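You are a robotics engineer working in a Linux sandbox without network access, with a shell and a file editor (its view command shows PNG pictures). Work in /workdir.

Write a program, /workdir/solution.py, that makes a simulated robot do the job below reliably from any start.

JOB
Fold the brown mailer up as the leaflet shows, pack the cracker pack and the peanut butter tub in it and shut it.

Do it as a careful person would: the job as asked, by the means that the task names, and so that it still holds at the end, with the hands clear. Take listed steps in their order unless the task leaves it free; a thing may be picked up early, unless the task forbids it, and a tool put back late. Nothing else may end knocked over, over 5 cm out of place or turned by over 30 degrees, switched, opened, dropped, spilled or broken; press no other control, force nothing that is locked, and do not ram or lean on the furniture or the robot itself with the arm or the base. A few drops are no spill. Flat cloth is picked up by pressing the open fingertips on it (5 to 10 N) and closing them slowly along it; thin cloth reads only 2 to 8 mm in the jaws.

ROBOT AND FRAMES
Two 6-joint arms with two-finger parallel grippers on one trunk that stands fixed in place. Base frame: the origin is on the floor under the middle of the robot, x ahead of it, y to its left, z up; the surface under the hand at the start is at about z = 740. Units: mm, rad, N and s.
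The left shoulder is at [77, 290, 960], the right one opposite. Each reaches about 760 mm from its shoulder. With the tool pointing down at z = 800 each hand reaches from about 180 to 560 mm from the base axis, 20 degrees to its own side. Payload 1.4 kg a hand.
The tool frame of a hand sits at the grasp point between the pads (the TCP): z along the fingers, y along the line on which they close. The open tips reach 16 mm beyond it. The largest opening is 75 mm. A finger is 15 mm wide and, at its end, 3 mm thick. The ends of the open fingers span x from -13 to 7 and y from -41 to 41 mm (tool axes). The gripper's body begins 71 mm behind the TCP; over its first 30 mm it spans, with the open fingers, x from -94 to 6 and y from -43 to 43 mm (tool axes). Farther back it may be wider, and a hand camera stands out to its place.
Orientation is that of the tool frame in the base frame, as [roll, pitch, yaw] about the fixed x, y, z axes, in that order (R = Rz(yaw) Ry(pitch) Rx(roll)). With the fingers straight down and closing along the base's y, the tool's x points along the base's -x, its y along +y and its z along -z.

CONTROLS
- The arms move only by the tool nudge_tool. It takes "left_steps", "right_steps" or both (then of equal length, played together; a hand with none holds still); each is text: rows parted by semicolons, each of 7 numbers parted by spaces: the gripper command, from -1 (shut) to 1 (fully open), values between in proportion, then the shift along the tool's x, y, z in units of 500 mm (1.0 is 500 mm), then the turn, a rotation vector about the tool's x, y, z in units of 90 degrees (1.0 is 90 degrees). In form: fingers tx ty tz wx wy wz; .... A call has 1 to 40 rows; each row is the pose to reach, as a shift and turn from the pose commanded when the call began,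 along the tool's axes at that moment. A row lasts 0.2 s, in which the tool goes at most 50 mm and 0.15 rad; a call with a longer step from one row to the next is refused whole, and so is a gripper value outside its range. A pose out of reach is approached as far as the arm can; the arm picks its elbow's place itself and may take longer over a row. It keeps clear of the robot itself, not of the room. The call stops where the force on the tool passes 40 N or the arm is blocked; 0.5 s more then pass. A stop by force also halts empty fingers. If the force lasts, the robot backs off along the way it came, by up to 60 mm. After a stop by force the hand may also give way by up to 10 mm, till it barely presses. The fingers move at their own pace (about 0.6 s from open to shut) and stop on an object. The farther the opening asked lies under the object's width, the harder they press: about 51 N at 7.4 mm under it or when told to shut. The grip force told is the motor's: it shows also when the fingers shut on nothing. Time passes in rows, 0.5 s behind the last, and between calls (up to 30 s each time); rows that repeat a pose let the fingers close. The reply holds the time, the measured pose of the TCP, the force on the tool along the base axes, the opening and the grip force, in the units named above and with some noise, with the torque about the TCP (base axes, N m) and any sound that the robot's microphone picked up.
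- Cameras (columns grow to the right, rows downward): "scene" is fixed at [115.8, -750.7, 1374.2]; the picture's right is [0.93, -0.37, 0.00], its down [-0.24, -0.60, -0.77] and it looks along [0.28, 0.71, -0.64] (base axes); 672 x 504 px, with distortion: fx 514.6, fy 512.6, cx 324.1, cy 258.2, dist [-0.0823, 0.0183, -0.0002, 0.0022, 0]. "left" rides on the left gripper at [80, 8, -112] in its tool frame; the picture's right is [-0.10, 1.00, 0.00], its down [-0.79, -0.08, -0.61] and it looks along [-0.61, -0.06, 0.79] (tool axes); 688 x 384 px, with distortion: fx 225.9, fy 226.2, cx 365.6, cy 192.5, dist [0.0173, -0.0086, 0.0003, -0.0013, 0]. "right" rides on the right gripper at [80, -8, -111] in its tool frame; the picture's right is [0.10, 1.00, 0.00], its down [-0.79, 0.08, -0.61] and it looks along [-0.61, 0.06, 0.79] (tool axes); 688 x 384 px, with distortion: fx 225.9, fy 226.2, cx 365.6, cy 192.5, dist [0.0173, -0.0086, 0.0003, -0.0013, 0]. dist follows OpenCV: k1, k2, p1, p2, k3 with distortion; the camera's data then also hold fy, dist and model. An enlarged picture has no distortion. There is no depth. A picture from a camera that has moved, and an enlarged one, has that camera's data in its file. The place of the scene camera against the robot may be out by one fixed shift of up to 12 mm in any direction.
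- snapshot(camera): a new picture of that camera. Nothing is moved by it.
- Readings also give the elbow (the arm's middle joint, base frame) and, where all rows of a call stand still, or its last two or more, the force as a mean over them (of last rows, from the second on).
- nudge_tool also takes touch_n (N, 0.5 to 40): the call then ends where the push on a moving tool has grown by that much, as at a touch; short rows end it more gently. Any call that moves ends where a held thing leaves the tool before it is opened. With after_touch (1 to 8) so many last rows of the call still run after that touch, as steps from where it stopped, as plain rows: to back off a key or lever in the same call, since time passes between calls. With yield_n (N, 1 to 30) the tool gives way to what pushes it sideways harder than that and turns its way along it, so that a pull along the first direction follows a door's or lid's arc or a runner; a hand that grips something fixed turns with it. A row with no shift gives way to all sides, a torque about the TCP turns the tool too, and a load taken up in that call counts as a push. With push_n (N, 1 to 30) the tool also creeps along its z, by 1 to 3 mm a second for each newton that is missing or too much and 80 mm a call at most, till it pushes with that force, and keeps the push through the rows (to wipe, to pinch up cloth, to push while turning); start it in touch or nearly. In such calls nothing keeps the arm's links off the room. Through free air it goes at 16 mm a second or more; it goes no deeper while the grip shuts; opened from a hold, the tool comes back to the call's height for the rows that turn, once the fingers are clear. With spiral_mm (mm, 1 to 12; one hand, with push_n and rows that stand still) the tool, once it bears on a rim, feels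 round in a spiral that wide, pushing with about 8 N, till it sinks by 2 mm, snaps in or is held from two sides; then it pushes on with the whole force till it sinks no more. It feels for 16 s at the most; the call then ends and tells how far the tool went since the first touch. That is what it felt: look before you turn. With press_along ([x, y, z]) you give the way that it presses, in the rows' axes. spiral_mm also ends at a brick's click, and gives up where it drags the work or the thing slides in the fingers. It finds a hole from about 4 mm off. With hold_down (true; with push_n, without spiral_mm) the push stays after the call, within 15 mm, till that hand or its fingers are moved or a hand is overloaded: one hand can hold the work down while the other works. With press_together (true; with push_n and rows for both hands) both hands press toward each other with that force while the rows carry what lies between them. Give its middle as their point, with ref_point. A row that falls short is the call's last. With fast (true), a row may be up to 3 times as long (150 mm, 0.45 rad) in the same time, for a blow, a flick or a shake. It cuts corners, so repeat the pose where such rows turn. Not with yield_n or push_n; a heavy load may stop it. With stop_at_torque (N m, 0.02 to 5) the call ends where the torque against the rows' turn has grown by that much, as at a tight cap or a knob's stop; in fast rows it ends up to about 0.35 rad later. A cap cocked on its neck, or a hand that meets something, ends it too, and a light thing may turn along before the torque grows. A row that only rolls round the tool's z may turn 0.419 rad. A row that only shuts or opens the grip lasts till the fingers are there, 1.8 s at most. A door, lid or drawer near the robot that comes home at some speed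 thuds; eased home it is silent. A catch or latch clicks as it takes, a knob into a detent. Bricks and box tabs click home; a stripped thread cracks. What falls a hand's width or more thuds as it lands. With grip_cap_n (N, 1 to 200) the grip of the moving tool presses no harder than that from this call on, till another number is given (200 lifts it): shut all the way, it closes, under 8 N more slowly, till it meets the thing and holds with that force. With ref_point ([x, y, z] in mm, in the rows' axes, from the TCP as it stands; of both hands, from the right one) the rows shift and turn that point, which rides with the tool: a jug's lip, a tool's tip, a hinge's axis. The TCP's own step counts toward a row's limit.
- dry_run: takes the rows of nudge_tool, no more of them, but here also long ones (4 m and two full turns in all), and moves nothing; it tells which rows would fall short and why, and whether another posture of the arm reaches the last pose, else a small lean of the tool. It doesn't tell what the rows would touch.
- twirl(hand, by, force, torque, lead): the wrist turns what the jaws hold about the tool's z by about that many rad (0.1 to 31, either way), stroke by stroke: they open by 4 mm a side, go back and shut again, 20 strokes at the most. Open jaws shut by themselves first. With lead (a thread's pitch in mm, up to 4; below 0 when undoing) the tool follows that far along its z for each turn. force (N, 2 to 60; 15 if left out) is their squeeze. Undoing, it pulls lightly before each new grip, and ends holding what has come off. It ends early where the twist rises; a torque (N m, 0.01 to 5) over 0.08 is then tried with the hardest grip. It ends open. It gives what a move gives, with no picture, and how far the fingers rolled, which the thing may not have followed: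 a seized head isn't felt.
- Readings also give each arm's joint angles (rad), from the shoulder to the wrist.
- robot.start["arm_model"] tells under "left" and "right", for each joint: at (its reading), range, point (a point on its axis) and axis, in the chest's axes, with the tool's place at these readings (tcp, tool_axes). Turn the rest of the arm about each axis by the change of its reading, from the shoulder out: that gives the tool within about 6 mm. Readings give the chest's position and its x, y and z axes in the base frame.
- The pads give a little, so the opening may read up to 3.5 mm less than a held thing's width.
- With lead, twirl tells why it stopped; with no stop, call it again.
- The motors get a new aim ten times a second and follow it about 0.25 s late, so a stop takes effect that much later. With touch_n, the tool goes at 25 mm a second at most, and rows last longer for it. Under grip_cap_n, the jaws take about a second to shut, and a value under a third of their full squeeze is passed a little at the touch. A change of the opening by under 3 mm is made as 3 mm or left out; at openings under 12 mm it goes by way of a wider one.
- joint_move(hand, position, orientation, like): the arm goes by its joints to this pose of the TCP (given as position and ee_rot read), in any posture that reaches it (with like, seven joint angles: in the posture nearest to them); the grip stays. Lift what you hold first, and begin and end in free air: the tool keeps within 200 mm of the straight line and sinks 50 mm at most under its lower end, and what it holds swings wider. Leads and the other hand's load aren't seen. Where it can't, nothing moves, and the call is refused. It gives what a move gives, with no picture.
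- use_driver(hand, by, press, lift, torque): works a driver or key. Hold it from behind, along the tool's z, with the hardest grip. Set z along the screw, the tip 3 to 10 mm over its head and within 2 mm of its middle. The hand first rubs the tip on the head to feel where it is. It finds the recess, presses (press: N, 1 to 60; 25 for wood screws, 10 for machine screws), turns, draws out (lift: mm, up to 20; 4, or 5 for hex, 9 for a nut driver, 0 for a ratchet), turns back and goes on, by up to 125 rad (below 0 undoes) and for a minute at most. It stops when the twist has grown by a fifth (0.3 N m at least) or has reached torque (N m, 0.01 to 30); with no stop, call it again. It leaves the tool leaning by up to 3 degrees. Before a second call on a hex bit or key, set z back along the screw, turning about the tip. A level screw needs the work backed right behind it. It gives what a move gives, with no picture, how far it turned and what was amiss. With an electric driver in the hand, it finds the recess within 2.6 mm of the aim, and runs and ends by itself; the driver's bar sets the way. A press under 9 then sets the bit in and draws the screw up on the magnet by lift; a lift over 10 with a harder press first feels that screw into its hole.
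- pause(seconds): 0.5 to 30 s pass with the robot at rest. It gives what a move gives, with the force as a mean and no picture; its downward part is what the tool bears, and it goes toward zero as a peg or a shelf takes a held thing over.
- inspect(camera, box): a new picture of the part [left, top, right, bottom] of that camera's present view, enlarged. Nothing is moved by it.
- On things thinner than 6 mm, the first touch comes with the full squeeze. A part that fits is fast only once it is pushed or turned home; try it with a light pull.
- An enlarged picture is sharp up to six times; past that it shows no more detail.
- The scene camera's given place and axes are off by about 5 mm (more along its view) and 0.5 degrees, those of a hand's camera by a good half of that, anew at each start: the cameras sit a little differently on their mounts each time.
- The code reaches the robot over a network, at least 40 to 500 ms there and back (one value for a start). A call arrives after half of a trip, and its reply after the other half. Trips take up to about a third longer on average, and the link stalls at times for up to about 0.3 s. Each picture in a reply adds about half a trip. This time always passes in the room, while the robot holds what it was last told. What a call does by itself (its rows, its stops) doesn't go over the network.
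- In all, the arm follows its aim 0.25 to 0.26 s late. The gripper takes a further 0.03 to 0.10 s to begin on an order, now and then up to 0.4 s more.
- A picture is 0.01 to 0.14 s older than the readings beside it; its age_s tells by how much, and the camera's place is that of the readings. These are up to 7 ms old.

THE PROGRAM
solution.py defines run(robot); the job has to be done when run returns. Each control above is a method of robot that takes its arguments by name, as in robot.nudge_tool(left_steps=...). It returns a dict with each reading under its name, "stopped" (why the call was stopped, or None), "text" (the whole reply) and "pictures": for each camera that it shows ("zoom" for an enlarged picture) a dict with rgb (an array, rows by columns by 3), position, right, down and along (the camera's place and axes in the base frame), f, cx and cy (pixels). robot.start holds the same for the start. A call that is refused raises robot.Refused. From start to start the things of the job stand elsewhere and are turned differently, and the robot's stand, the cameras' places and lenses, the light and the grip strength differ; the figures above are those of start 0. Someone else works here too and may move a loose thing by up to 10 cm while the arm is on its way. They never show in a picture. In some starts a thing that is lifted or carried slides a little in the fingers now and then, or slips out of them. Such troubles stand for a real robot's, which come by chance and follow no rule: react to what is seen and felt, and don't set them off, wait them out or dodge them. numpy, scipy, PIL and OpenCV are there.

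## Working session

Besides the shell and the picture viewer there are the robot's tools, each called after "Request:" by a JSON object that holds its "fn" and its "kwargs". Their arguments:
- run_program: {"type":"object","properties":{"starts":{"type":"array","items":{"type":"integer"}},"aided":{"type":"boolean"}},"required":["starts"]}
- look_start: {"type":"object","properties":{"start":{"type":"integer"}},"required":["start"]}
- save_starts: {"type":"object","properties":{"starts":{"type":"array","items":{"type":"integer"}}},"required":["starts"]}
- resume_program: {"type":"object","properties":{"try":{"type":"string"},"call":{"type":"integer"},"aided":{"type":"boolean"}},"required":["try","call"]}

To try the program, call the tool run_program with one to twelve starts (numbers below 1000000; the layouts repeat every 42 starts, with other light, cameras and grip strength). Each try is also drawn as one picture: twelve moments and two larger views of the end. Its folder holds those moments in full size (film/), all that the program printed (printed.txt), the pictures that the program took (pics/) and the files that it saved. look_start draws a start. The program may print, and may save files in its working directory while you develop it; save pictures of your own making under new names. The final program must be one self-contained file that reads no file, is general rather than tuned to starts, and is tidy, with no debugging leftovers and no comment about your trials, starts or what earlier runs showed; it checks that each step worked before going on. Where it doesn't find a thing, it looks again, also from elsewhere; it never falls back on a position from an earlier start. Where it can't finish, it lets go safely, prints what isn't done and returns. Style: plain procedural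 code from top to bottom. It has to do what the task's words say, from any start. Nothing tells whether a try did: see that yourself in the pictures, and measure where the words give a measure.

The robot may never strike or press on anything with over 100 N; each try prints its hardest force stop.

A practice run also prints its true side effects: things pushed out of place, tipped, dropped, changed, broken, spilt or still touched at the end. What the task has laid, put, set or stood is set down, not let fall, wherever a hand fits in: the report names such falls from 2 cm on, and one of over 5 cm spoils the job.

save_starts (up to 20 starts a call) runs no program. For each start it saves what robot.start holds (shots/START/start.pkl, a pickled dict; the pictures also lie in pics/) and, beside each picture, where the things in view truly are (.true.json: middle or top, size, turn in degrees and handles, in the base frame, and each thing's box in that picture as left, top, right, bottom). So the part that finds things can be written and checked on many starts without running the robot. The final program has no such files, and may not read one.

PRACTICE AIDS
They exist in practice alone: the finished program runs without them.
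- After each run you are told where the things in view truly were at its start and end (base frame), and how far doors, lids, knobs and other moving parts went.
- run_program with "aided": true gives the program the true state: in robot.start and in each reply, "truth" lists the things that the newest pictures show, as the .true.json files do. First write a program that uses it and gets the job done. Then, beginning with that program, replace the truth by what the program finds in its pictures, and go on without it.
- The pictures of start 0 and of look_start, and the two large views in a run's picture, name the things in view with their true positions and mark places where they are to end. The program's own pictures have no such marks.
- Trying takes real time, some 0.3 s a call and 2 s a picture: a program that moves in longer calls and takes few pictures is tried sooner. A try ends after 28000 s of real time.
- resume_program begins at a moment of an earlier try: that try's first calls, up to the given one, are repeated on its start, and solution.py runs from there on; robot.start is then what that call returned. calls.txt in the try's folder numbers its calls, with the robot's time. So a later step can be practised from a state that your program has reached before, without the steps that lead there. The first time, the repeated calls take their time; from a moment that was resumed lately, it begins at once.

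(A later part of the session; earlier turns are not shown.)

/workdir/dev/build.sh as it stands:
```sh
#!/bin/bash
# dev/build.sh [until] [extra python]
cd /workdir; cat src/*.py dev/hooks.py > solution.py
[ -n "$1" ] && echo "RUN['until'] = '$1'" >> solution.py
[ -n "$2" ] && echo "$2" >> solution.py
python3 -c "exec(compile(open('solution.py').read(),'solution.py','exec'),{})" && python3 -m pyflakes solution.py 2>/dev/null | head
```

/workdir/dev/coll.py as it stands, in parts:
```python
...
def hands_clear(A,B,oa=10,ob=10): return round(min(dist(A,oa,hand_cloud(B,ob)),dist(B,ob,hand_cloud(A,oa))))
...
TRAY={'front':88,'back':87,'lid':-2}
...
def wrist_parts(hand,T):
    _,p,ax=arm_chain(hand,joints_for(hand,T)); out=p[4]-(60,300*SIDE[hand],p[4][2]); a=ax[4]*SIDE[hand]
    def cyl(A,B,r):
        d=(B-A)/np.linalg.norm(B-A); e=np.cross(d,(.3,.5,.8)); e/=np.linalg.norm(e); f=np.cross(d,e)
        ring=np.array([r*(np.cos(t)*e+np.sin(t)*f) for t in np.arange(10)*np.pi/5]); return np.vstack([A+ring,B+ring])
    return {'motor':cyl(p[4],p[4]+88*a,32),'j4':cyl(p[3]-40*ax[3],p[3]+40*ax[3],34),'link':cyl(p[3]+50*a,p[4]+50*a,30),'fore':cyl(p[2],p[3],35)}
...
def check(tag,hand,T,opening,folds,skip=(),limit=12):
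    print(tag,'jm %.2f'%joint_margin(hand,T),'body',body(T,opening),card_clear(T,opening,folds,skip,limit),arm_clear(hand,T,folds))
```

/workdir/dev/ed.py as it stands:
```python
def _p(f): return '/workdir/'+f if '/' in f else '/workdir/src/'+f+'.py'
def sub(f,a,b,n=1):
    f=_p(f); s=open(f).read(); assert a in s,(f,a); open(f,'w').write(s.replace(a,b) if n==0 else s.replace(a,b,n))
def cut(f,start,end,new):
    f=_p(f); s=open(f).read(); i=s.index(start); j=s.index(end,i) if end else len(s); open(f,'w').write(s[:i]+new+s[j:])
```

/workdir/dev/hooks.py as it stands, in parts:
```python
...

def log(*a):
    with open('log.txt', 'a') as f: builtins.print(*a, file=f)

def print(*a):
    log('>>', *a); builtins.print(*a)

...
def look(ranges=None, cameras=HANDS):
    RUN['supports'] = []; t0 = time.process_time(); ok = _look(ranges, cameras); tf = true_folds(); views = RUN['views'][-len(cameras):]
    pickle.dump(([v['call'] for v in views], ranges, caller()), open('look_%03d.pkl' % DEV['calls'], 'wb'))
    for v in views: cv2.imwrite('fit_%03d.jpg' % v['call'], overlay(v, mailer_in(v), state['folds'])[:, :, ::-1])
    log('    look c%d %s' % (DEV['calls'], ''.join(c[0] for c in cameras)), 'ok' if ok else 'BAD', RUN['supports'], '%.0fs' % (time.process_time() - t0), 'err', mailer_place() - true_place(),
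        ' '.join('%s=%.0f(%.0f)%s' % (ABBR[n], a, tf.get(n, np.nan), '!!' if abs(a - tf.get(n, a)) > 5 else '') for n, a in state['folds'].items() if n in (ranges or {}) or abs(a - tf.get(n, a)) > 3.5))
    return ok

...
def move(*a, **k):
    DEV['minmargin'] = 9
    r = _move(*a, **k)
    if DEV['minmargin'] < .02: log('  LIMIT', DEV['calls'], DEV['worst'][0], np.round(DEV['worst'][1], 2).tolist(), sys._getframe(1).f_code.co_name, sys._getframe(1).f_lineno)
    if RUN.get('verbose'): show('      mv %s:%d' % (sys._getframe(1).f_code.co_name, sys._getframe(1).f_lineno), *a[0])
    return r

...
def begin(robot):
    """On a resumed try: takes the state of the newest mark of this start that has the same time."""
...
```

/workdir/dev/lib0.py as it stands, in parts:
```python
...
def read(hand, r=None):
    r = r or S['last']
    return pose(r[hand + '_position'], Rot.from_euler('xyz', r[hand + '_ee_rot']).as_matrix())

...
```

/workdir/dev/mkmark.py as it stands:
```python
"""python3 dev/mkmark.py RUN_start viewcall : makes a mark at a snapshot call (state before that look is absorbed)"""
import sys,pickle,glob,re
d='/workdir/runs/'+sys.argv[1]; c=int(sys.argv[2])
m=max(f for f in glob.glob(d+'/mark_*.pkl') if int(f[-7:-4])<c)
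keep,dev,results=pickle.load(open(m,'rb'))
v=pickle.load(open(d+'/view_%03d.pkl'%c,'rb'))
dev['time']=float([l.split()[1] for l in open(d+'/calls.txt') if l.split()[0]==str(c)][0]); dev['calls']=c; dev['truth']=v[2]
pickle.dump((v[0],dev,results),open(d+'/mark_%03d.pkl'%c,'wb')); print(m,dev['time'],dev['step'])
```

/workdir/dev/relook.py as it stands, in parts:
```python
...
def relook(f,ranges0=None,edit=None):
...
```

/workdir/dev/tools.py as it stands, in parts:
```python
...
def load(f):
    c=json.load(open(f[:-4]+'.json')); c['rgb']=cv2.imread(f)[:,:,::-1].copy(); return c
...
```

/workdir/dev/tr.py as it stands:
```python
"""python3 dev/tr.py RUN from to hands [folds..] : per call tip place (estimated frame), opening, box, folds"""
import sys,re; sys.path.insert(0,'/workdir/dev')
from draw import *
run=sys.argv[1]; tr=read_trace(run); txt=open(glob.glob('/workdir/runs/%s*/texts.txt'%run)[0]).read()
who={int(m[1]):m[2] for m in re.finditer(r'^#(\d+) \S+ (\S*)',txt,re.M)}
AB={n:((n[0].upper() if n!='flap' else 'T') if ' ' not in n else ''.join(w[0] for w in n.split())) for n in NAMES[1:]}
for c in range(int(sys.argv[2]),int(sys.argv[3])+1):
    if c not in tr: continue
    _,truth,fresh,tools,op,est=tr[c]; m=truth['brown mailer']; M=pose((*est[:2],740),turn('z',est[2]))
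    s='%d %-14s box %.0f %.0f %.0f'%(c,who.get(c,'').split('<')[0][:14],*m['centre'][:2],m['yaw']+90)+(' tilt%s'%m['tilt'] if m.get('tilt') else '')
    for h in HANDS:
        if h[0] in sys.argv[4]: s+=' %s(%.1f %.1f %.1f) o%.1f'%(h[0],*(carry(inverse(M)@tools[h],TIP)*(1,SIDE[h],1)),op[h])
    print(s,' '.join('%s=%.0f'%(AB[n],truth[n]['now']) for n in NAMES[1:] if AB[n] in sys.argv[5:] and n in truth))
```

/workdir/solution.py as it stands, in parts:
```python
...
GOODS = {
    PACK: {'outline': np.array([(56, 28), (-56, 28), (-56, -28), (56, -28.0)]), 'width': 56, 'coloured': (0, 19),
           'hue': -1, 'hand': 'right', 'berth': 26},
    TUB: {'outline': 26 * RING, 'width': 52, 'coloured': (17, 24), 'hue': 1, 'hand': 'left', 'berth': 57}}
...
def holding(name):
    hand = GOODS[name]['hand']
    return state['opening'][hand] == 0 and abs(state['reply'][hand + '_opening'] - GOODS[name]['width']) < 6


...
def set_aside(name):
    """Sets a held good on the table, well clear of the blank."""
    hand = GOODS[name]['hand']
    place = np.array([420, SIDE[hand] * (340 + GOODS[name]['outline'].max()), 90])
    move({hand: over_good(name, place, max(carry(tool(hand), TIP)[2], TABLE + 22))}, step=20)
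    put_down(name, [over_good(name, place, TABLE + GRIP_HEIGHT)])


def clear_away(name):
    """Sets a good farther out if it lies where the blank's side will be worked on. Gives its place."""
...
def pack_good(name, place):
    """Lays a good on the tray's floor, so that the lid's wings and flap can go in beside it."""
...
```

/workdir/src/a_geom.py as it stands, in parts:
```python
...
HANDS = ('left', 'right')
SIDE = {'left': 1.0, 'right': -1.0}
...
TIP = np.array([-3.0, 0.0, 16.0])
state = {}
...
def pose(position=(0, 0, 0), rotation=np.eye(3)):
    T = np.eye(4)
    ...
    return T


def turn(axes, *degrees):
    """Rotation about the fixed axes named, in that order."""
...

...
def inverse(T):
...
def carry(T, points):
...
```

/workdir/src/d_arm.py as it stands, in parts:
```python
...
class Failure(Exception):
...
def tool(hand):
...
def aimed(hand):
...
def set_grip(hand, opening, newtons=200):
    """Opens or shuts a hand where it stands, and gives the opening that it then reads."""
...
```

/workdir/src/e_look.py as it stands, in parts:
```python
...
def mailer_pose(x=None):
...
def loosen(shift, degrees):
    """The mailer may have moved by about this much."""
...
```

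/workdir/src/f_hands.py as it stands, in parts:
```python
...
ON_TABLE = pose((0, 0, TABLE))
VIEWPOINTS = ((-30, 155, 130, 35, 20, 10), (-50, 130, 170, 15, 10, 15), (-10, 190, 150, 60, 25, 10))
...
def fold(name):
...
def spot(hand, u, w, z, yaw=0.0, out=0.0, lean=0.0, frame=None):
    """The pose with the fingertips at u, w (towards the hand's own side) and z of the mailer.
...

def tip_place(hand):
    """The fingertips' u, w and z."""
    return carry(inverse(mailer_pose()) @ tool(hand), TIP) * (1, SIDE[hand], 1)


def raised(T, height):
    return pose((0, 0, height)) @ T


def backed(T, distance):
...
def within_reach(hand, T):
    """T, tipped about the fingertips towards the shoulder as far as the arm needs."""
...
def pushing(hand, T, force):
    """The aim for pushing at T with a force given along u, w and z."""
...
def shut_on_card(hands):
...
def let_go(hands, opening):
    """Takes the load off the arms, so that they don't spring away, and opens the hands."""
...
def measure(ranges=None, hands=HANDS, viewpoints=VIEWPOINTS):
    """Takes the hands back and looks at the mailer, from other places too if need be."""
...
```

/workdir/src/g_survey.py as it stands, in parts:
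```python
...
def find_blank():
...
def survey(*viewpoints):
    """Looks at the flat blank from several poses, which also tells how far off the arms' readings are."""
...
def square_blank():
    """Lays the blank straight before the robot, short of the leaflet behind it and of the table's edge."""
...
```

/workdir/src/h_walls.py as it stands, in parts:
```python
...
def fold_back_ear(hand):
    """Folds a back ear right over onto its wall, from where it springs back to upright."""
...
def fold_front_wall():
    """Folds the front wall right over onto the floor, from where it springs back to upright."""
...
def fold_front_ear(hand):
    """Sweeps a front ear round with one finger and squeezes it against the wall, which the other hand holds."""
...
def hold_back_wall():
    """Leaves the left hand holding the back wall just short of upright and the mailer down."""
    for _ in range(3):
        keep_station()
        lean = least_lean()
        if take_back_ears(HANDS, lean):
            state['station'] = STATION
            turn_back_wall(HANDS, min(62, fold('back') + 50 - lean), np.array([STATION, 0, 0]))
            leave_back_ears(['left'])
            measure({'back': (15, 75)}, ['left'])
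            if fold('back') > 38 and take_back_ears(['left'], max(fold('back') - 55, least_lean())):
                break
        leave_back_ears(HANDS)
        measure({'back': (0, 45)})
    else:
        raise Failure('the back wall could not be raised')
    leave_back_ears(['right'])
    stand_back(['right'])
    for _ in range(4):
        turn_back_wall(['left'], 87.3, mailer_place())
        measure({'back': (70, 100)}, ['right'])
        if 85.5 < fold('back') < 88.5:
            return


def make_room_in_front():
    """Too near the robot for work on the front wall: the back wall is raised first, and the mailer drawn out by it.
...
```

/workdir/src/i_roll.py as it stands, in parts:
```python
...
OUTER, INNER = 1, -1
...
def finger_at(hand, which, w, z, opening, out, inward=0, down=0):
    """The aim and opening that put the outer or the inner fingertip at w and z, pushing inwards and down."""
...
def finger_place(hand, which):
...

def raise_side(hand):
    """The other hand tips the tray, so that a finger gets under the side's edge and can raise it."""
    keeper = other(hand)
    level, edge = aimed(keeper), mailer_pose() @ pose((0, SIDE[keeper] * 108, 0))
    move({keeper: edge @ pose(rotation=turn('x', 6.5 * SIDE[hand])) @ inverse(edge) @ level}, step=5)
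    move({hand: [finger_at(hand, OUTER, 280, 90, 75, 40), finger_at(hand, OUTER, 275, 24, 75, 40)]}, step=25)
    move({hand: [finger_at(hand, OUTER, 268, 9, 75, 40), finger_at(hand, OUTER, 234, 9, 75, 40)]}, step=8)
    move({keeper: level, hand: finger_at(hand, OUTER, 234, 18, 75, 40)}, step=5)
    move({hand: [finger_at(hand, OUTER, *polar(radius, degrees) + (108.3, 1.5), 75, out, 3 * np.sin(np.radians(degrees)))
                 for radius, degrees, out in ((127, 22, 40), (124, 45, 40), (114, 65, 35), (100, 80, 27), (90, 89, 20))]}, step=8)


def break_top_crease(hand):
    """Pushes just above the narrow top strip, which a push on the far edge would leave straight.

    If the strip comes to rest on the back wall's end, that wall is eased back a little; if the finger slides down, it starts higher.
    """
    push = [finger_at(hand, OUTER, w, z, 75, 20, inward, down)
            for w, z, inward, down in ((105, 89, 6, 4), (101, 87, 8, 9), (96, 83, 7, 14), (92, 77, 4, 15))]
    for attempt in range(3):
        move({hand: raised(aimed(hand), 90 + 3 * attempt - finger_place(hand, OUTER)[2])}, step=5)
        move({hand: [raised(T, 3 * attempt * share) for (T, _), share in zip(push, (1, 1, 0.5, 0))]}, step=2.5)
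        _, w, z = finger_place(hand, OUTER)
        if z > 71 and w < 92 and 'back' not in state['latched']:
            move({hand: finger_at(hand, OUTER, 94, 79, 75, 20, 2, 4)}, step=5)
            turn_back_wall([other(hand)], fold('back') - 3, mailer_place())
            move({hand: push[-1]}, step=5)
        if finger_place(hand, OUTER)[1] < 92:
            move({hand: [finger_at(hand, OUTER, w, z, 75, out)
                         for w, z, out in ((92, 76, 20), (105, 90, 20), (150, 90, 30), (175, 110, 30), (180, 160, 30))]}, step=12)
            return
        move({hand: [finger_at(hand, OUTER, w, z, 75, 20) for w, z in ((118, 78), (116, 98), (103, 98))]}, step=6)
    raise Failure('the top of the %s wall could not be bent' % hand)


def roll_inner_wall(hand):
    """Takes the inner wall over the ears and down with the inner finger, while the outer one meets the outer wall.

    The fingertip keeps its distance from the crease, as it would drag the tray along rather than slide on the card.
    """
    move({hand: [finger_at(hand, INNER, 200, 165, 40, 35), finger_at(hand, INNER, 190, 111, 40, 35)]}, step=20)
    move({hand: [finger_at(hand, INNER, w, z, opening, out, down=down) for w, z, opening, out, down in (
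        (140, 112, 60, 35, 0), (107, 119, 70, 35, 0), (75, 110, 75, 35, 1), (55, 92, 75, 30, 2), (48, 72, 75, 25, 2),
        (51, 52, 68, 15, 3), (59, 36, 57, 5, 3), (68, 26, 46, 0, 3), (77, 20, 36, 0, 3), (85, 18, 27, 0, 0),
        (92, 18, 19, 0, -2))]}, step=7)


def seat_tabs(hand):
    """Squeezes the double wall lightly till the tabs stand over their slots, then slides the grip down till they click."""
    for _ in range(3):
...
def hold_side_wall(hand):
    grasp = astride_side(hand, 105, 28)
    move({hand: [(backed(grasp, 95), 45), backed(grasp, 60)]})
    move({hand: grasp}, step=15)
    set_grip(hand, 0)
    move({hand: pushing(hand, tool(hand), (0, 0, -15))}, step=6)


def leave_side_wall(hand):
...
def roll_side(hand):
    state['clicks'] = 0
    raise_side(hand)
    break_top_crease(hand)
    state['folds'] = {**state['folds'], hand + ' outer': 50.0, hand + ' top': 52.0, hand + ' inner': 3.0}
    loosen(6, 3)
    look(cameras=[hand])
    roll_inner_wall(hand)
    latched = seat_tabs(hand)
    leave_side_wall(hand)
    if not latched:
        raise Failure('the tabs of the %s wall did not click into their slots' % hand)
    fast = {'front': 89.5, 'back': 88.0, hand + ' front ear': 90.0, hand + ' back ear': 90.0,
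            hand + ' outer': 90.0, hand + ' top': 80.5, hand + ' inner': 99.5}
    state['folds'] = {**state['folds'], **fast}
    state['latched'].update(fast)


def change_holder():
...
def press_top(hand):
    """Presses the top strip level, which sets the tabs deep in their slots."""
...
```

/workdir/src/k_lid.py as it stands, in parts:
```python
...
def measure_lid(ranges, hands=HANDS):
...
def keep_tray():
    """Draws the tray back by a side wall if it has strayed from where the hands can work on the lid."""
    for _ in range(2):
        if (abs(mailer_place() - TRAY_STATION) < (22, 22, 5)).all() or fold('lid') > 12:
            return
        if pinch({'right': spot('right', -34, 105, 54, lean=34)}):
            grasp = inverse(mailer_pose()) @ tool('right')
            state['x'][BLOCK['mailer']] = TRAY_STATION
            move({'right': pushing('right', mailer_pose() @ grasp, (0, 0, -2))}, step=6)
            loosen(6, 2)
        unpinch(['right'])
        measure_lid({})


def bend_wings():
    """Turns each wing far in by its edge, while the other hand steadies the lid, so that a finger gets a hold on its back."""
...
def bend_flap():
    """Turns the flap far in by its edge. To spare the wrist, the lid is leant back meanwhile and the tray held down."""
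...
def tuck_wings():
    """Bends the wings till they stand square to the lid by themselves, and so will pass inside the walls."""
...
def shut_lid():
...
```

```bash
cd /workdir; cat runs/096_start55/log.txt | cut -c1-170 | sed 's/  */ /g' | head -12; grep -A24 -E '^#[0-9]+ nudge_tool press_lid' runs/096_start55/texts.txt | grep -E '^#|right_wrist'; cat dev/coll.py | head -60; cat dev/x_body.py | head -30
```

```text
RESUMED /workdir/runs/093_start55/mark_381.pkl
 mv stand_back:852 c382 box [372 4 -5] F=88 L=68 T=102 rw=89 l[-101.9 164. 200.1] 0.0/41N
 look c383 l ok [0.7] 1s err [ 8.4 -7.2 6.1] L=74(68)!! T=100(102)
 mv press_lid:1665 c384 box [371 3 -5] L=91 T=89 r[-52.4 19.2 75.6] 74.8/0N
 press_lid c384 box [371 3 -5] 
 mv set_grip:575 c385 box [371 3 -5] r[-52.4 19.2 75.6] 74.8/0N
 mv lift_off:837 c386 box [371 3 -5] r[-53. 19.4 150.8] 75.1/0N
 mv stand_back:852 c387 box [371 3 -5] l[-99.9 165. 200.2] 0.0/42N r[-98.4 164.7 197.4] 0.0/40N
 look c390 lr ok [0.69] 1s err [-1.3 -4. -0.9] L=92(91) T=87(89)
== shut_lid t=793 c390 box [371 3 -5] F=89 B=91 L=91 T=89 lfe=90 lbe=90 lo=90 lt=87 li=92 lw=96 rfe=90 rbe=90 ro=90 rt=84 ri=95 rw=89
>> The mailer is folded, packed and shut.
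 mv let_go:847 c391 box [371 3 -5] l[-108.3 151. 200.2] 0.0/42N r[-69. 177. 198.1] 0.0/40N
#384 nudge_tool press_lid<shut_lid
right_wrist_force: [-0.4, -0.3, 8.1]
right_wrist_torque: [0.11, -0.28, 0.07]
#385 nudge_tool set_grip<shut_lid
import sys; sys.path.insert(0,'/workdir/dev')
from draw import *
g=lib('z'); globals().update({k:v for k,v in g.items() if not k.startswith('__')})
state['x']=np.r_[ARM_MEAN,ARM_MEAN,np.zeros(6),370,0,0]; state['folds']={}
def panel_points(step=3):
    out={}
    for k,n in enumerate(NAMES):
        I,J=np.nonzero(SHEET[::2*step,::2*step]==k+1); p=np.c_[J*step-160,I*step-275,np.full(len(I),1.5)]
        out[n]=np.vstack([p,RIM_POINT[RIM_PANEL==k]+(0,0,1.5)])
    return out
PP=panel_points()
def hulls(opening): return [ConvexHull(p,qhull_options='QJ').equations for p in hand_parts(opening)]
def dist(T,opening,pts):
    q=carry(inverse(T),pts); return min((q@h[:,:3].T+h[:,3]).max(1).min() for h in hulls(opening))
def card_clear(T,opening,folds,skip=(),limit=8):
    P=panel_poses(folds); r={n:dist(T,opening,carry(mailer_pose()@P[n],PP[n]))-1.5 for n in NAMES if n not in skip}
    return {n:round(v) for n,v in r.items() if v<limit}
def hand_cloud(T,opening):
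    rs=np.random.default_rng(0); out=[]
    for p in hand_parts(opening):
        i,j=np.triu_indices(len(p),1); out+= [p]+[p[i]*t+p[j]*(1-t) for t in (.25,.5,.75)]
    return carry(T,np.vstack(out))
def hands_clear(A,B,oa=10,ob=10): return round(min(dist(A,oa,hand_cloud(B,ob)),dist(B,ob,hand_cloud(A,oa))))
def low(T,o=10): return round(hand_cloud(T,o)[:,2].min()-740)
def body(T,o=10):
    c=hand_cloud(T,o); c=c[c[:,2]<865]; return round(c[:,0].min()) if len(c) else 999
TRAY={'front':88,'back':87,'lid':-2}
for h in HANDS: TRAY.update({h+' front ear':90,h+' back ear':90,h+' outer':90,h+' top':81,h+' inner':99})
def pic(scenes,views='rfq',centre=(30,0,120),scale=.7):
    ims=[];lab=[]
    for name,folds,tools,op in scenes:
        F=faces_of(mailer_pose(),folds,tools,op)
        for v in views: ims.append(render(F,*VIEWS[v],carry(mailer_pose(),centre),scale)); lab.append('%s %s'%(name,v))
    sheet(ims,len(views) if len(views)>1 else 3,labels=lab)
def wrist_parts(hand,T):
    _,p,ax=arm_chain(hand,joints_for(hand,T)); out=p[4]-(60,300*SIDE[hand],p[4][2]); a=ax[4]*SIDE[hand]
    def cyl(A,B,r):
        d=(B-A)/np.linalg.norm(B-A); e=np.cross(d,(.3,.5,.8)); e/=np.linalg.norm(e); f=np.cross(d,e)
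        ring=np.array([r*(np.cos(t)*e+np.sin(t)*f) for t in np.arange(10)*np.pi/5]); return np.vstack([A+ring,B+ring])
    return {'motor':cyl(p[4],p[4]+88*a,32),'j4':cyl(p[3]-40*ax[3],p[3]+40*ax[3],34),'link':cyl(p[3]+50*a,p[4]+50*a,30),'fore':cyl(p[2],p[3],35)}
def arm_clear(hand,T,folds,limit=25):
    P=panel_poses(folds); r={}
    for k,part in wrist_parts(hand,T).items():
        h=ConvexHull(part,qhull_options='QJ').equations
        for n in NAMES:
            d=(carry(mailer_pose()@P[n],PP[n])@h[:,:3].T+h[:,3]).max(1).min()-1.5
            if d<limit: r[k+':'+n]=round(d)
        if part[:,2].min()-740<limit: r[k+':table']=round(part[:,2].min()-740)
    return r
def check(tag,hand,T,opening,folds,skip=(),limit=12):
    print(tag,'jm %.2f'%joint_margin(hand,T),'body',body(T,opening),card_clear(T,opening,folds,skip,limit),arm_clear(hand,T,folds))
def run(robot):
    begin(robot)
    state['x'][66:] = (372, 0, 0)
    move({'left': (spot('left', 0, 300, 190, 30), 0), 'right': (spot('right', -40, 80, 60, 90, 10), 75)})
    def prise_aim(w, out):
        A = spot('right', -101, w, 2, 90, out, 2.2)
        thumb = min((TIP + (0, 39, 0), TIP - (0, 39, 0)), key=lambda p: np.linalg.norm(carry(inverse(mailer_pose()) @ A, p)[:2]))
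        return pressing('right', A, (0, 0, -18), 0.35 * thumb + 0.65 * TIP), 75
    cases = {'prise w%d o%d' % (w, o): (lambda w=w, o=o: prise_aim(w, o)) for w in (50, 75) for o in (0, 10, 28)}
    cases['prise above'] = lambda: (spot('right', -101, 60, 92, 90, 10, 2.2), 75)
    cases['push start'] = lambda: (spot('right', 35 - 142, 65, 5, 90, 25), 70)
    cases['push above'] = lambda: (spot('right', 35 - 142, 65, 95, 90, 25), 70)
    cases['wait'] = lambda: (spot('right', -100, 90, 110, 90, 20), 0)
    cases['hold front'] = lambda: (pressing('right', on_front_wall('right', 63), (0, 0, -10)), 0)
    cases['hold above'] = lambda: (raised(on_front_wall('right', 63), 60), 40)
    cases['ear -64'] = lambda: ear_jaws('right', -64, 38)
    cases['ear -64 high'] = lambda: ear_jaws('right', -64, 100)
    cases['roll'] = lambda: finger_at('right', OUTER, 268, 5, 75, 40)
    cases['view'] = lambda: (spot('right', *VIEWPOINTS[0]), 0)
    for name, f in cases.items():
        rows = []
        xs = np.arange(400, 280, -5)
        for x in xs:
            state['x'][66] = x
            T, o = f()
            rows.append(' '.join('%.5f' % n for n in np.r_[o / 37.5 - 1, twist(inverse(state['command']['right']) @ reading_for('right', T)) / np.repeat([500, np.pi / 2], 3)]))
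        t = state['robot'].dry_run(right_steps='; '.join(rows))['text']
        m = re.search(r'rows? (\d+)', t)
        log(name, xs[int(m[1]) - 1] if m else None, t[t.find('row'):][:110].replace('\n', ' '))
```

```bash
cd /workdir; grep -E '^#(3[0-5]|4[3-8]) ' runs/093_start61/texts.txt runs/093_start44/texts.txt | cut -d/ -f2,3 | cut -c1-80 | sed 's/texts.txt//' | tr '\n' ';'; echo; cat > /tmp/c.py <<'EOF'
import sys; sys.path.insert(0,'/workdir/dev')
from coll import *
for x in (300,340,380):
  fr=pose((x,0,740))
  for vp in ((20,130,110,80,15,0),(-30,130,70,0,40,0),(20,110,140,40,0,20),(20,125,140,40,3,20),(20,150,60,70,10,-10),VIEWPOINTS[0],VIEWPOINTS[1]):
    A,B=[within_reach(h,spot(h,*vp,fr)) for h in HANDS]
    W=[np.vstack(list(wrist_parts(h,T).values())) for h,T in zip(HANDS,(A,B))]
    print(x,vp,hands_clear(A,B),'wrist y %.0f'%W[0][:,1].min())
F={**TRAY,'lid':0,'back':90,'flap':63,'left wing':90,'right wing':90}
for x in (330,350,380,420):
    state['x'][66]=x
    T=spot('right',-67,45,50,90,27,8); check('front pinch %d'%x,'right',T,45,F); check('   above','right',backed(T,70),45,F)
EOF
python3 /tmp/c.py
```

```text
093_start61/:#30 nudge_tool lift_off<slide_mailer;093_start61/:#31 nudge_tool survey<square_blank;093_start61/:#32 snapshot take_view<look;093_start61/:#33 snapshot take_view<look;093_start61/:#34 nudge_tool survey<square_blank;093_start61/:#35 snapshot take_view<look;093_start61/:#43 nudge_tool prise<prise_up;093_start61/:#44 nudge_tool prise<prise_up;093_start61/:#45 nudge_tool settle<prise;093_start61/:#46 nudge_tool settle<prise;093_start61/:#47 nudge_tool settle<prise;093_start61/:#48 nudge_tool prise<prise_up;093_start44/:#30 nudge_tool pick_up<clear_away;093_start44/:#31 nudge_tool set_aside<clear_away;093_start44/:#32 nudge_tool put_down<set_aside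;093_start44/:#33 nudge_tool set_grip<put_down;093_start44/:#34 nudge_tool put_down<set_aside;093_start44/:#35 nudge_tool find_good<clear_away;093_start44/:#43 nudge_tool lift_off<slide_mailer;093_start44/:#44 nudge_tool survey<square_blank;093_start44/:#45 snapshot take_view<look;093_start44/:#46 snapshot take_view<look;093_start44/:#47 nudge_tool survey<square_blank;093_start44/:#48 snapshot take_view<look;
300 (20, 130, 110, 80, 15, 0) 82 wrist y 66
300 (-30, 130, 70, 0, 40, 0) 203 wrist y 198
300 (20, 110, 140, 40, 0, 20) 25 wrist y 2
300 (20, 125, 140, 40, 3, 20) 56 wrist y 30
300 (20, 150, 60, 70, 10, -10) 85 wrist y 74
300 (-30, 155, 130, 35, 20, 10) 166 wrist y 131
300 (-50, 130, 170, 15, 10, 15) 156 wrist y 74
340 (20, 130, 110, 80, 15, 0) 82 wrist y 69
340 (-30, 130, 70, 0, 40, 0) 203 wrist y 200
340 (20, 110, 140, 40, 0, 20) 25 wrist y 5
340 (20, 125, 140, 40, 3, 20) 56 wrist y 34
340 (20, 150, 60, 70, 10, -10) 85 wrist y 77
340 (-30, 155, 130, 35, 20, 10) 166 wrist y 135
340 (-50, 130, 170, 15, 10, 15) 156 wrist y 79
380 (20, 130, 110, 80, 15, 0) 82 wrist y 72
380 (-30, 130, 70, 0, 40, 0) 203 wrist y 202
380 (20, 110, 140, 40, 0, 20) 25 wrist y 9
380 (20, 125, 140, 40, 3, 20) 56 wrist y 37
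380 (20, 150, 60, 70, 10, -10) 85 wrist y 80
380 (-30, 155, 130, 35, 20, 10) 166 wrist y 138
380 (-50, 130, 170, 15, 10, 15) 156 wrist y 83
front pinch 330 jm 0.62 body 204 {} {}
   above jm 0.63 body 224 {} {}
front pinch 350 jm 0.67 body 224 {} {}
   above jm 0.68 body 244 {} {}
front pinch 380 jm 0.77 body 254 {} {}
   above jm 0.77 body 274 {} {}
front pinch 420 jm 0.91 body 294 {} {'motor:flap': 21}
   above jm 0.91 body 314 {} {}
```

```bash
cd /workdir; cat > /tmp/e.py <<'EOF'
exec(open('/workdir/dev/ed.py').read())
sub('g_survey','(20, 110, 140, 40, 0, 20)','(20, 130, 140, 40, 4, 20)')
sub('k_lid',"spot('right', -34, 105, 54, lean=34)","spot('right', -67, 45, 50, 90, 27, 10)")
sub('k_lid',"Draws the tray back by a side wall","Draws the tray back by its front wall")
EOF
python3 /tmp/e.py; dev/build.sh
```

```text
(no output)
```

Request:
{"fn": "resume_program", "kwargs": {"try": "093_start61", "call": 341, "aided": true}}

```text
start 61: the program ran to its end; ended at 940 s after 94 calls; force stops 1, the hardest at 40 N; side effects: none; picture: runs/097_start61/film.png
truly, at the start (base frame, mm): brown mailer middle [282.0, 46.0, 741.0], turned -85.0 degrees; cracker pack middle [388.0, -326.0, 749.0], turned 55.0 degrees; brown mailer inside top [286.0, 46.0, 743.0], turned -85.0 degrees; peanut butter tub middle [380.0, 394.0, 752.0], turned -118.0 degrees; brown mailer right outer wall middle [295.0, -97.0, 741.0], turned to 0.0 degrees (shut 90.0, open 0.0); brown mailer right wall top middle [298.0, -134.0, 741.0], turned to 0.0 degrees (shut 90.0, open 0.0); brown mailer right inner wall middle [301.0, -172.0, 741.0], turned to 0.0 degrees (shut 90.0, open 0.0); brown mailer right back ear middle [393.0, -80.0, 741.0], turned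 to 0.0 degrees (shut 90.0, open 0.0); brown mailer right front ear middle [195.0, -98.0, 741.0], turned to -0.0 degrees (shut 90.0, open 0.0); brown mailer back wall middle [382.0, 55.0, 741.0], turned to -0.0 degrees (shut 90.0, open 0.0); brown mailer right lid wing middle [493.0, -59.0, 741.0], turned to 0.0 degrees (shut 90.0, open 0.0); brown mailer front wall middle [181.0, 37.0, 741.0], turned to 0.0 degrees (shut 90.0, open 0.0); brown mailer lid middle [481.0, 64.0, 741.0], turned to 0.0 degrees (shut 90.0, open 0.0); brown mailer left inner wall middle [262.0, 263.0, 741.0], turned to 0.0 degrees (shut 90.0, open 0.0); brown mailer left outer wall middle [269.0, 188.0, 741.0], turned to 0.0 degrees (shut 90.0, open 0.0); brown mailer left back ear middle [369.0, 189.0, 741.0], turned to 0.0 degrees (shut 90.0, open 0.0)
truly, at the end (base frame, mm): brown mailer middle [372.0, 6.0, 741.0], turned -97.0 degrees; brown mailer left wall top middle [384.0, 110.0, 811.0], turned to 84.0 degrees (shut 90.0, open 0.0); brown mailer right wall top middle [360.0, -99.0, 811.0], turned to 85.8 degrees (shut 90.0, open 0.0); brown mailer left outer wall middle [385.0, 113.0, 776.0], turned to 89.6 degrees (shut 90.0, open 0.0); brown mailer right outer wall middle [360.0, -102.0, 776.0], turned to 89.6 degrees (shut 90.0, open 0.0); brown mailer left inner wall middle [384.0, 106.0, 777.0], turned to 95.4 degrees (shut 90.0, open 0.0); brown mailer left lid wing middle [383.0, 102.0, 782.0], turned to 90.0 degrees (shut 90.0, open 0.0); brown mailer right inner wall middle [361.0, -95.0, 777.0], turned to 93.6 degrees (shut 90.0, open 0.0); brown mailer lid middle [372.0, 6.0, 808.0], turned to 90.9 degrees (shut 90.0, open 0.0); brown mailer front wall middle [306.0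, 13.0, 776.0], turned to 89.2 degrees (shut 90.0, open 0.0); brown mailer tuck flap middle [309.0, 13.0, 775.0], turned to 88.7 degrees (shut 90.0, open 0.0); brown mailer back wall middle [438.0, -2.0, 776.0], turned to 91.1 degrees (shut 90.0, open 0.0); orange t-shirt middle [315.0, -678.0, 768.0], its own corners (two of the hem, then the upper outer ends) [[317.0, -634.0, 742.0], [305.0, -704.0, 741.0], [381.0, -655.0, 751.0], [345.0, -604.0, 741.0]], the middle of its top edge [349.0, -622.0, 754.0], 19% lying open
truly, parts that move: brown mailer right outer wall turns from 90 (shut) to 0 (open) degrees: 0 at the start, 0 to 90.4 on the way, 89.6 at the end; brown mailer right wall top turns from 90 (shut) to 0 (open) degrees: 0 at the start, 0 to 98.8 on the way, 85.8 at the end; brown mailer right inner wall turns from 90 (shut) to 0 (open) degrees: 0 at the start, -0.2 to 111.5 on the way, 93.6 at the end; brown mailer right back ear turns from 90 (shut) to 0 (open) degrees: 0 at the start, 0 to 130.9 on the way, 89.6 at the end; brown mailer right front ear turns from 90 (shut) to 0 (open) degrees: -0 at the start, -41.8 to 165.5 on the way, 89.6 at the end; brown mailer back wall turns from 90 (shut) to 0 (open) degrees: -0 at the start, -0.1 to 91.1 on the way, 91.1 at the end; brown mailer right lid wing turns from 90 (shut) to 0 (open) degrees: 0 at the start, -0.2 to 156.5 on the way, 89.2 at the end; brown mailer front wall turns from 90 (shut) to 0 (open) degrees: 0 at the start, 0 to 149.9 on the way, 89.2 at the end
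The mailer is folded, packed and shut.
```

```bash
cd /workdir; cat runs/097_start61/log.txt | grep -v look | cut -c1-120 | sed 's/  */ /g'; python3 dev/tr.py 097_start61 342 356 r F | head -14
```

```text
RESUMED /workdir/runs/093_start61/mark_341.pkl
 pinch -> True c345 box [381 8 -11] tilt 7 
 keep_tray c352 box [376 -1 -6] 
 pinch -> True c356 box [376 -1 -6] 
== bend_wings t=799 c367 box [379 1 -8] F=89 B=90 lfe=90 lbe=90 lo=90 lt=84 li=95 lw=64 rfe=90 rbe=90 ro=90 rt=86 r
 pinch -> True c371 box [383 -5 -12] tilt 8 
 pinch -> True c382 box [381 -9 -11] tilt 7 L=2
 keep_tray c389 box [373 -2 -6] L=-1
 pinch -> True c396 box [374 -2 -6] T=10
== bend_flap t=871 c405 box [373 -2 -6] F=89 B=91 T=66 lfe=90 lbe=90 lo=90 lt=84 li=95 lw=64 rfe=90 rbe=90 ro=90 rt=
 keep_tray c405 box [373 -2 -6] 
 LIMIT 406 left [-0.1, 0.67, 1.47, 1.4, 0.42, -2.05] sweep_wings 1610
 sweep_wings c410 box [376 6 -6] T=60 lw=90 rw=85
== tuck_wings t=889 c413 box [376 6 -6] F=89 B=91 T=60 lfe=90 lbe=90 lo=90 lt=84 li=95 lw=90 rfe=90 rbe=90 ro=90 rt
 keep_tray c413 box [376 6 -6] 
 squeeze_corner c418 box [376 6 -6] L=12 T=126
 tuck_flap c421 box [376 8 -6] L=66 T=104 rw=89
 press_lid c424 box [372 6 -7] L=91 T=89
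== shut_lid t=926 c429 box [372 6 -7] F=89 B=91 L=91 T=89 lfe=90 lbe=90 lo=90 lt=84 li=95 lw=90 rfe=90 rbe=90 ro=90
>> The mailer is folded, packed and shut.
342 pinch          box 378 14 -6 r(-80.2 80.1 111.7) o45.6 F=89
343 pinch          box 378 14 -6 r(-68.3 46.9 50.4) o45.6 F=89
344 settle         box 378 14 -6 r(-66.8 45.3 49.4) o45.6 F=89
345 shut_on_card   box 381 8 -11 tilt7 r(-67.7 45.7 49.0) o2.4 F=89
346 keep_tray      box 378 -1 -6 tilt6 r(-71.4 41.2 49.0) o2.4 F=89
347 let_go         box 378 -1 -6 tilt6 r(-72.0 40.4 49.5) o2.4 F=89
348 let_go         box 376 -1 -6 r(-72.1 40.5 49.4) o29.6 F=89
349 unpinch        box 376 -1 -6 r(-82.8 71.2 104.4) o29.6 F=89
350 stand_back     box 376 -1 -6 r(-103.2 165.2 197.8) o0.0 F=89
351 take_view      box 376 -1 -6 r(-103.2 165.2 197.8) o0.0 F=89
352 take_view      box 376 -1 -6 r(-103.2 165.2 197.8) o0.0 F=89
353 pinch          box 376 -1 -6 r(71.0 179.9 185.5) o44.4 F=89
354 pinch          box 376 -1 -6 r(71.6 128.4 143.0) o44.4 F=89
355 settle         box 376 -1 -6 r(70.5 127.7 140.1) o44.4 F=89
```

```bash
cd /workdir; cat > /tmp/c.py <<'EOF'
import sys; sys.path.insert(0,'/workdir/dev')
from coll import *
for lid in (0,12):
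 F={**TRAY,'lid':lid,'back':90,'flap':66,'left wing':90,'right wing':90}
 for w,out in ((45,27),(60,45),(50,50)):
  for x in (330,380,420):
    state['x'][66]=x
    T=spot('right',-67,w,52,90,out); check('%d %d %d front pinch %d'%(lid,w,out,x),'right',T,45,F,limit=10)
EOF
python3 /tmp/c.py
```

```text
0 45 27 front pinch 330 jm 0.72 body 218 {} {'motor:flap': 11}
0 45 27 front pinch 380 jm 0.90 body 268 {} {'motor:flap': 6}
0 45 27 front pinch 420 jm 1.06 body 308 {} {'motor:flap': 2}
0 60 45 front pinch 330 jm 0.46 body 217 {'right top': 5, 'right inner': 5} {'motor:flap': 14}
0 60 45 front pinch 380 jm 0.65 body 267 {'right top': 5, 'right inner': 5} {'motor:flap': 14}
0 60 45 front pinch 420 jm 0.82 body 307 {'right top': 5, 'right inner': 5} {'motor:flap': 14}
0 50 50 front pinch 330 jm 0.42 body 217 {'right top': 7, 'right inner': 7} {'motor:flap': 16}
0 50 50 front pinch 380 jm 0.62 body 267 {'right top': 7, 'right inner': 7} {'motor:flap': 17}
0 50 50 front pinch 420 jm 0.77 body 307 {'right top': 7, 'right inner': 7} {'motor:flap': 17}
12 45 27 front pinch 330 jm 0.72 body 218 {'flap': 6, 'right wing': 8} {'motor:flap': 11}
12 45 27 front pinch 380 jm 0.90 body 268 {'flap': 6, 'right wing': 8} {'motor:flap': 8}
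12 45 27 front pinch 420 jm 1.06 body 308 {'flap': 6, 'right wing': 8} {'motor:flap': 6}
12 60 45 front pinch 330 jm 0.46 body 217 {'flap': 6, 'right top': 5, 'right inner': 5, 'right wing': 8} {'motor:flap': 19}
12 60 45 front pinch 380 jm 0.65 body 267 {'flap': 6, 'right top': 5, 'right inner': 5, 'right wing': 8} {'motor:flap': 19}
12 60 45 front pinch 420 jm 0.82 body 307 {'flap': 6, 'right top': 5, 'right inner': 5, 'right wing': 8} {'motor:flap': 20}
12 50 50 front pinch 330 jm 0.42 body 217 {'flap': 7, 'right top': 7, 'right inner': 7, 'right wing': 8} {'motor:flap': 20}
12 50 50 front pinch 380 jm 0.62 body 267 {'flap': 7, 'right top': 7, 'right inner': 7, 'right wing': 8} {'motor:flap': 20}
12 50 50 front pinch 420 jm 0.77 body 307 {'flap': 7, 'right top': 7, 'right inner': 7, 'right wing': 8} {'motor:flap': 20}
```

```bash
cd /workdir; cat > /tmp/e.py <<'EOF'
exec(open('/workdir/dev/ed.py').read())
sub('k_lid',"spot('right', -67, 45, 50, 90, 27, 10)","spot('right', -34, 105, 54, lean=34)")
sub('k_lid',"Draws the tray back by its front wall","Draws the tray back by a side wall")
EOF
python3 /tmp/e.py; cat src/*.py > /tmp/s.py; python3 -m pyflakes /tmp/s.py; awk 'length>130' /tmp/s.py | wc -l; awk 'length>140' /tmp/s.py | wc -l; python3 - <<'EOF'
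import re
s=open('/tmp/s.py').read()
for n in re.findall(r'^def (\w+)',s,re.M)+re.findall(r'^([A-Z_]+) =',s,re.M):
    if len(re.findall(r'\b'+n+r'\b',s))<2: print('unused',n)
EOF
sed -n '/^def press_lid/,$p' src/k_lid.py
```

```text
6
1
unused tip_place
unused run
def press_lid():
    """Presses the lid home with the farther finger; the hand tips so that the nearer one stays above the front wall."""
    path = [on_lid(degrees, tipped, 75, 4) for degrees, tipped in ((74, 5), (78, -3), (84, -5), (90, -5))]
    move({'right': path + [on_lid(90, -5, 75, 10)] * 15}, step=5)


def flap_tucked():
    return fold('lid') > 62 and fold('flap') > 85


def shut_lid():
    for _ in range(4):
        if flap_tucked():
            move({'right': [(raised(on_lid(fold('lid'), 15, 75)[0], height), 75) for height in (70, 15)]}, step=25)
        else:
            keep_tray()
            squeeze_corner()
            measure_lid({'lid': (-6, 60), 'flap': (45, 147)}, ['left'])
            if fold('flap') > 112:
                tuck_flap()
                measure_lid({'lid': (24, 87), 'flap': (45, 120)}, ['left'])
        if flap_tucked():
            press_lid()
        set_grip('right', 75)
        lift_off(['right'], 80)
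        measure_lid({'lid': (-6, 96), 'flap': (45, 111)})
        if fold('lid') > 86:
            return
    raise Failure('the lid does not stay shut')
python3.13: No module named pyflakes
```

```bash
cd /workdir; cat > /tmp/r.py <<'EOF'
import sys,re; sys.path.insert(0,'/workdir/dev')
from relook import *
np.set_printoptions(precision=1,suppress=True)
out=[]
for f in sorted(glob.glob('/workdir/runs/09[03]_*/look_*.pkl'))[int(sys.argv[1])::2]:
    calls,ranges,who=pickle.load(open(f,'rb'))
    if 'roll_side' not in who.split('<')[0] and not who.startswith('look<roll_side'): continue
    h=pickle.load(open(os.path.dirname(f)+'/view_%03d.pkl'%calls[0],'rb'))[1]
    _,line,_=relook(f,{h+' outer':(0,90),h+' top':(0,66)})
    out.append('%s%s %.0f/%.0f/%.0f'%(f.split('start')[1][:2],h[0],*[state['folds'][h+n] for n in (' outer',' top',' inner')]))
print('; '.join(out))
EOF
(OMP_NUM_THREADS=1 python3 /tmp/r.py 0 > /tmp/r0.txt & OMP_NUM_THREADS=1 python3 /tmp/r.py 1 > /tmp/r1.txt; wait); cat /tmp/r0.txt /tmp/r1.txt | sed 's/  */ /g'
```

```text
43r 51/57/3; 45r 51/56/2; 46l 50/55/4; 47l 50/53/5; 48l 50/55/3; 49l 51/53/5; 50l 51/55/4; 53r 18/57/3; 54l 50/55/4; 56r 50/58/4; 59l 50/55/4; 60r 51/56/2; 42r 51/60/3; 44l 50/61/4; 51r 52/55/1; 52l 51/60/3; 55r 52/52/1; 57l 51/57/3; 58l 51/60/3; 61r 51/64/1; 85r 52/56/5; 88r 52/59/2; 95l 51/57/3; 96r 52/61/4
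43l 50/50/2; 45l 50/55/3; 46r 51/55/1; 47r 51/51/2; 48r 51/57/2; 49r 51/50/1; 50r 50/57/3; 54r 51/53/2; 56l 51/55/3; 59r 51/51/3; 60l 50/55/4; 42l 51/58/3; 44r 52/59/2; 51l 50/60/3; 52r 51/62/1; 55l 51/57/2; 57r 52/58/4; 58r 51/61/1; 61l 51/60/3; 85l 50/61/4; 88l 50/62/4; 95r 51/58/1; 96l 51/62/2
```

```bash
cd /workdir; cat > /tmp/e.py <<'EOF'
exec(open('/workdir/dev/ed.py').read())
sub('i_roll','def raise_side(hand):','def raise_side(hand, tilt):')
sub('i_roll',"turn('x', 6.5 * SIDE[hand])","turn('x', tilt * SIDE[hand])")
sub('i_roll','''        if finger_place(hand, OUTER)[1] < 92:
            move({hand: [finger_at(hand, OUTER, w, z, 75, out)
                         for w, z, out in ((92, 76, 20), (105, 90, 20), (150, 90, 30), (175, 110, 30), (180, 160, 30))]}, step=12)
            return
        move({hand: [finger_at(hand, OUTER, w, z, 75, 20) for w, z in ((118, 78), (116, 98), (103, 98))]}, step=6)
    raise Failure('the top of the %s wall could not be bent' % hand)
''','''        if finger_place(hand, OUTER)[1] < 92:
            break
        move({hand: [finger_at(hand, OUTER, w, z, 75, 20) for w, z in ((118, 78), (116, 98), (103, 98))]}, step=6)
    else:
        raise Failure('the top of the %s wall could not be bent' % hand)
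    move({hand: [finger_at(hand, OUTER, w, z, 75, out)
                 for w, z, out in ((92, 76, 20), (105, 90, 20), (150, 90, 30), (175, 110, 30), (180, 160, 30))]}, step=12)


def stand_side_up(hand):
    """Leaves a side sprung halfway back, with its inner wall pointing up."""
    outer, top = hand + ' outer', hand + ' top'
    for tilt in (6.5, 8, 9.5):
        raise_side(hand, tilt)
        break_top_crease(hand)
        state['folds'] = {**state['folds'], outer: 50.0, top: 52.0, hand + ' inner': 3.0}
        loosen(6, 3)
        look({outer: (0, 90), top: (0, 66)}, [hand])
        if fold(outer) > 35 and fold(top) > 30:
            return
    raise Failure('the %s side could not be raised' % hand)
''')
sub('i_roll','''    state['clicks'] = 0
    raise_side(hand)
    break_top_crease(hand)
    state['folds'] = {**state['folds'], hand + ' outer': 50.0, hand + ' top': 52.0, hand + ' inner': 3.0}
    loosen(6, 3)
    look(cameras=[hand])
    roll_inner_wall(hand)
''','''    stand_side_up(hand)
    state['clicks'] = 0
    roll_inner_wall(hand)
''')
sub('i_roll','''    set_grip(hand, 0)
    move({hand: pushing(hand, tool(hand), (0, 0, -15))}, step=6)
''','''    if not shut_on_card([hand]):
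        raise Failure('the %s wall could not be held' % hand)
    move({hand: pushing(hand, tool(hand), (0, 0, -15))}, step=6)
''')
sub('h_walls','''        if 85.5 < fold('back') < 88.5:
            return
''','''        if 85.5 < fold('back') < 88.5:
            return
    if not 82 < fold('back') < 91:
        raise Failure('the back wall could not be held upright')
''')
cut('f_hands','def tip_place','def raised','')
sub('dev/hooks.py','def log(*a):','''def tip_place(hand):
    return carry(inverse(mailer_pose()) @ tool(hand), TIP) * (1, SIDE[hand], 1)

def log(*a):''')
EOF
python3 /tmp/e.py; cat > src/z_run.py <<'EOF'


# ---------------------------------------------------------------- the job

def withdraw():
    """Sets down a good that is still held, lets go of any card and takes both hands clear."""
    for name in GOODS:
        if holding(name):
            set_aside(name)
    let_go(HANDS, 36)
    for hand in HANDS:
        move({hand: backed(aimed(hand), 60)}, step=15)
    for hand in HANDS:
        move({hand: spot(hand, 300, 330, 190, 30, frame=ON_TABLE)})


def run(robot):
    begin(robot)
    still_to_do = 'folded, packed or shut'
    try:
        find_blank()
        survey((20, 130, 110, 80, 15, 0))
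        places = {name: clear_away(name) for name in GOODS}
        square_blank()

        for hand in HANDS:
            fold_back_ear(hand)
        make_room_in_front()
        fold_front_wall()
        for hand in HANDS:
            fold_front_ear(hand)
        hold_back_wall()

        roll_side('right')
        change_holder()
        roll_side('left')
        leave_side_wall('right')
        measure()
        for hand in HANDS:
            press_top(hand)
        measure()

        still_to_do = 'packed or shut'
        for name, place in places.items():
            pack_good(name, place)

        still_to_do = 'shut'
        measure_lid({'lid': (-9, 9)})
        bend_wings()
        bend_flap()
        tuck_wings()
        shut_lid()
        print('The mailer is folded, packed and shut.')
    except (Failure, robot.Refused) as reason:
        print('The mailer is not %s: %s.' % (still_to_do, reason))
    withdraw()
EOF
awk 'length>128 {print FILENAME": "$0}' src/*.py
```

```text
src/d_arm.py:     state.update(robot=robot, reply=robot.start, opening={hand: 75.0 for hand in HANDS}, folds={}, latched=set(), unsure=set(), clicks=0,
src/f_hands.py:     tipped = {degrees: pose(tip, spin(np.radians(degrees) * axis / np.linalg.norm(axis))) @ pose(-tip) @ T for degrees in range(0, 50, 2)}
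src/f_hands.py:     move({hand: [tool(hand), raised(tool(hand), 12), within_reach(hand, raised(tool(hand), height))] for hand in hands}, step=20)
src/g_survey.py:     paths = {hand: [within_reach(hand, spot(hand, u, 145, CARD, 35, 12, 0, frame)) for frame in frames] for hand, u in touch.items()}
src/i_roll.py:                  for radius, degrees, out in ((127, 22, 40), (124, 45, 40), (114, 65, 35), (100, 80, 27), (90, 89, 20))]}, step=8)
src/i_roll.py:     If the strip comes to rest on the back wall's end, that wall is eased back a little; if the finger slides down, it starts higher.
src/k_lid.py:     move({'right': [on_corner(lid + more, max(flap, degrees), lid + tipped, opening, newtons) for more, degrees, tipped, opening, newtons in (
src/k_lid.py:         (0, 0, -5, 62, 0), (3, 90, -10, 57, 2.5), (7, 105, -13, 52, 4), (11, 120, -17, 45, 4.5), (12, 124, -17, 42, 3))]}, step=5)
src/k_lid.py:     move({'right': [pushing('right', T, (0, 0, -3)) for T in arc[1:]] + [on_lid(72, 28, 55, 1.5), on_lid(73, 15, 75, 1.5)]}, step=6)
```

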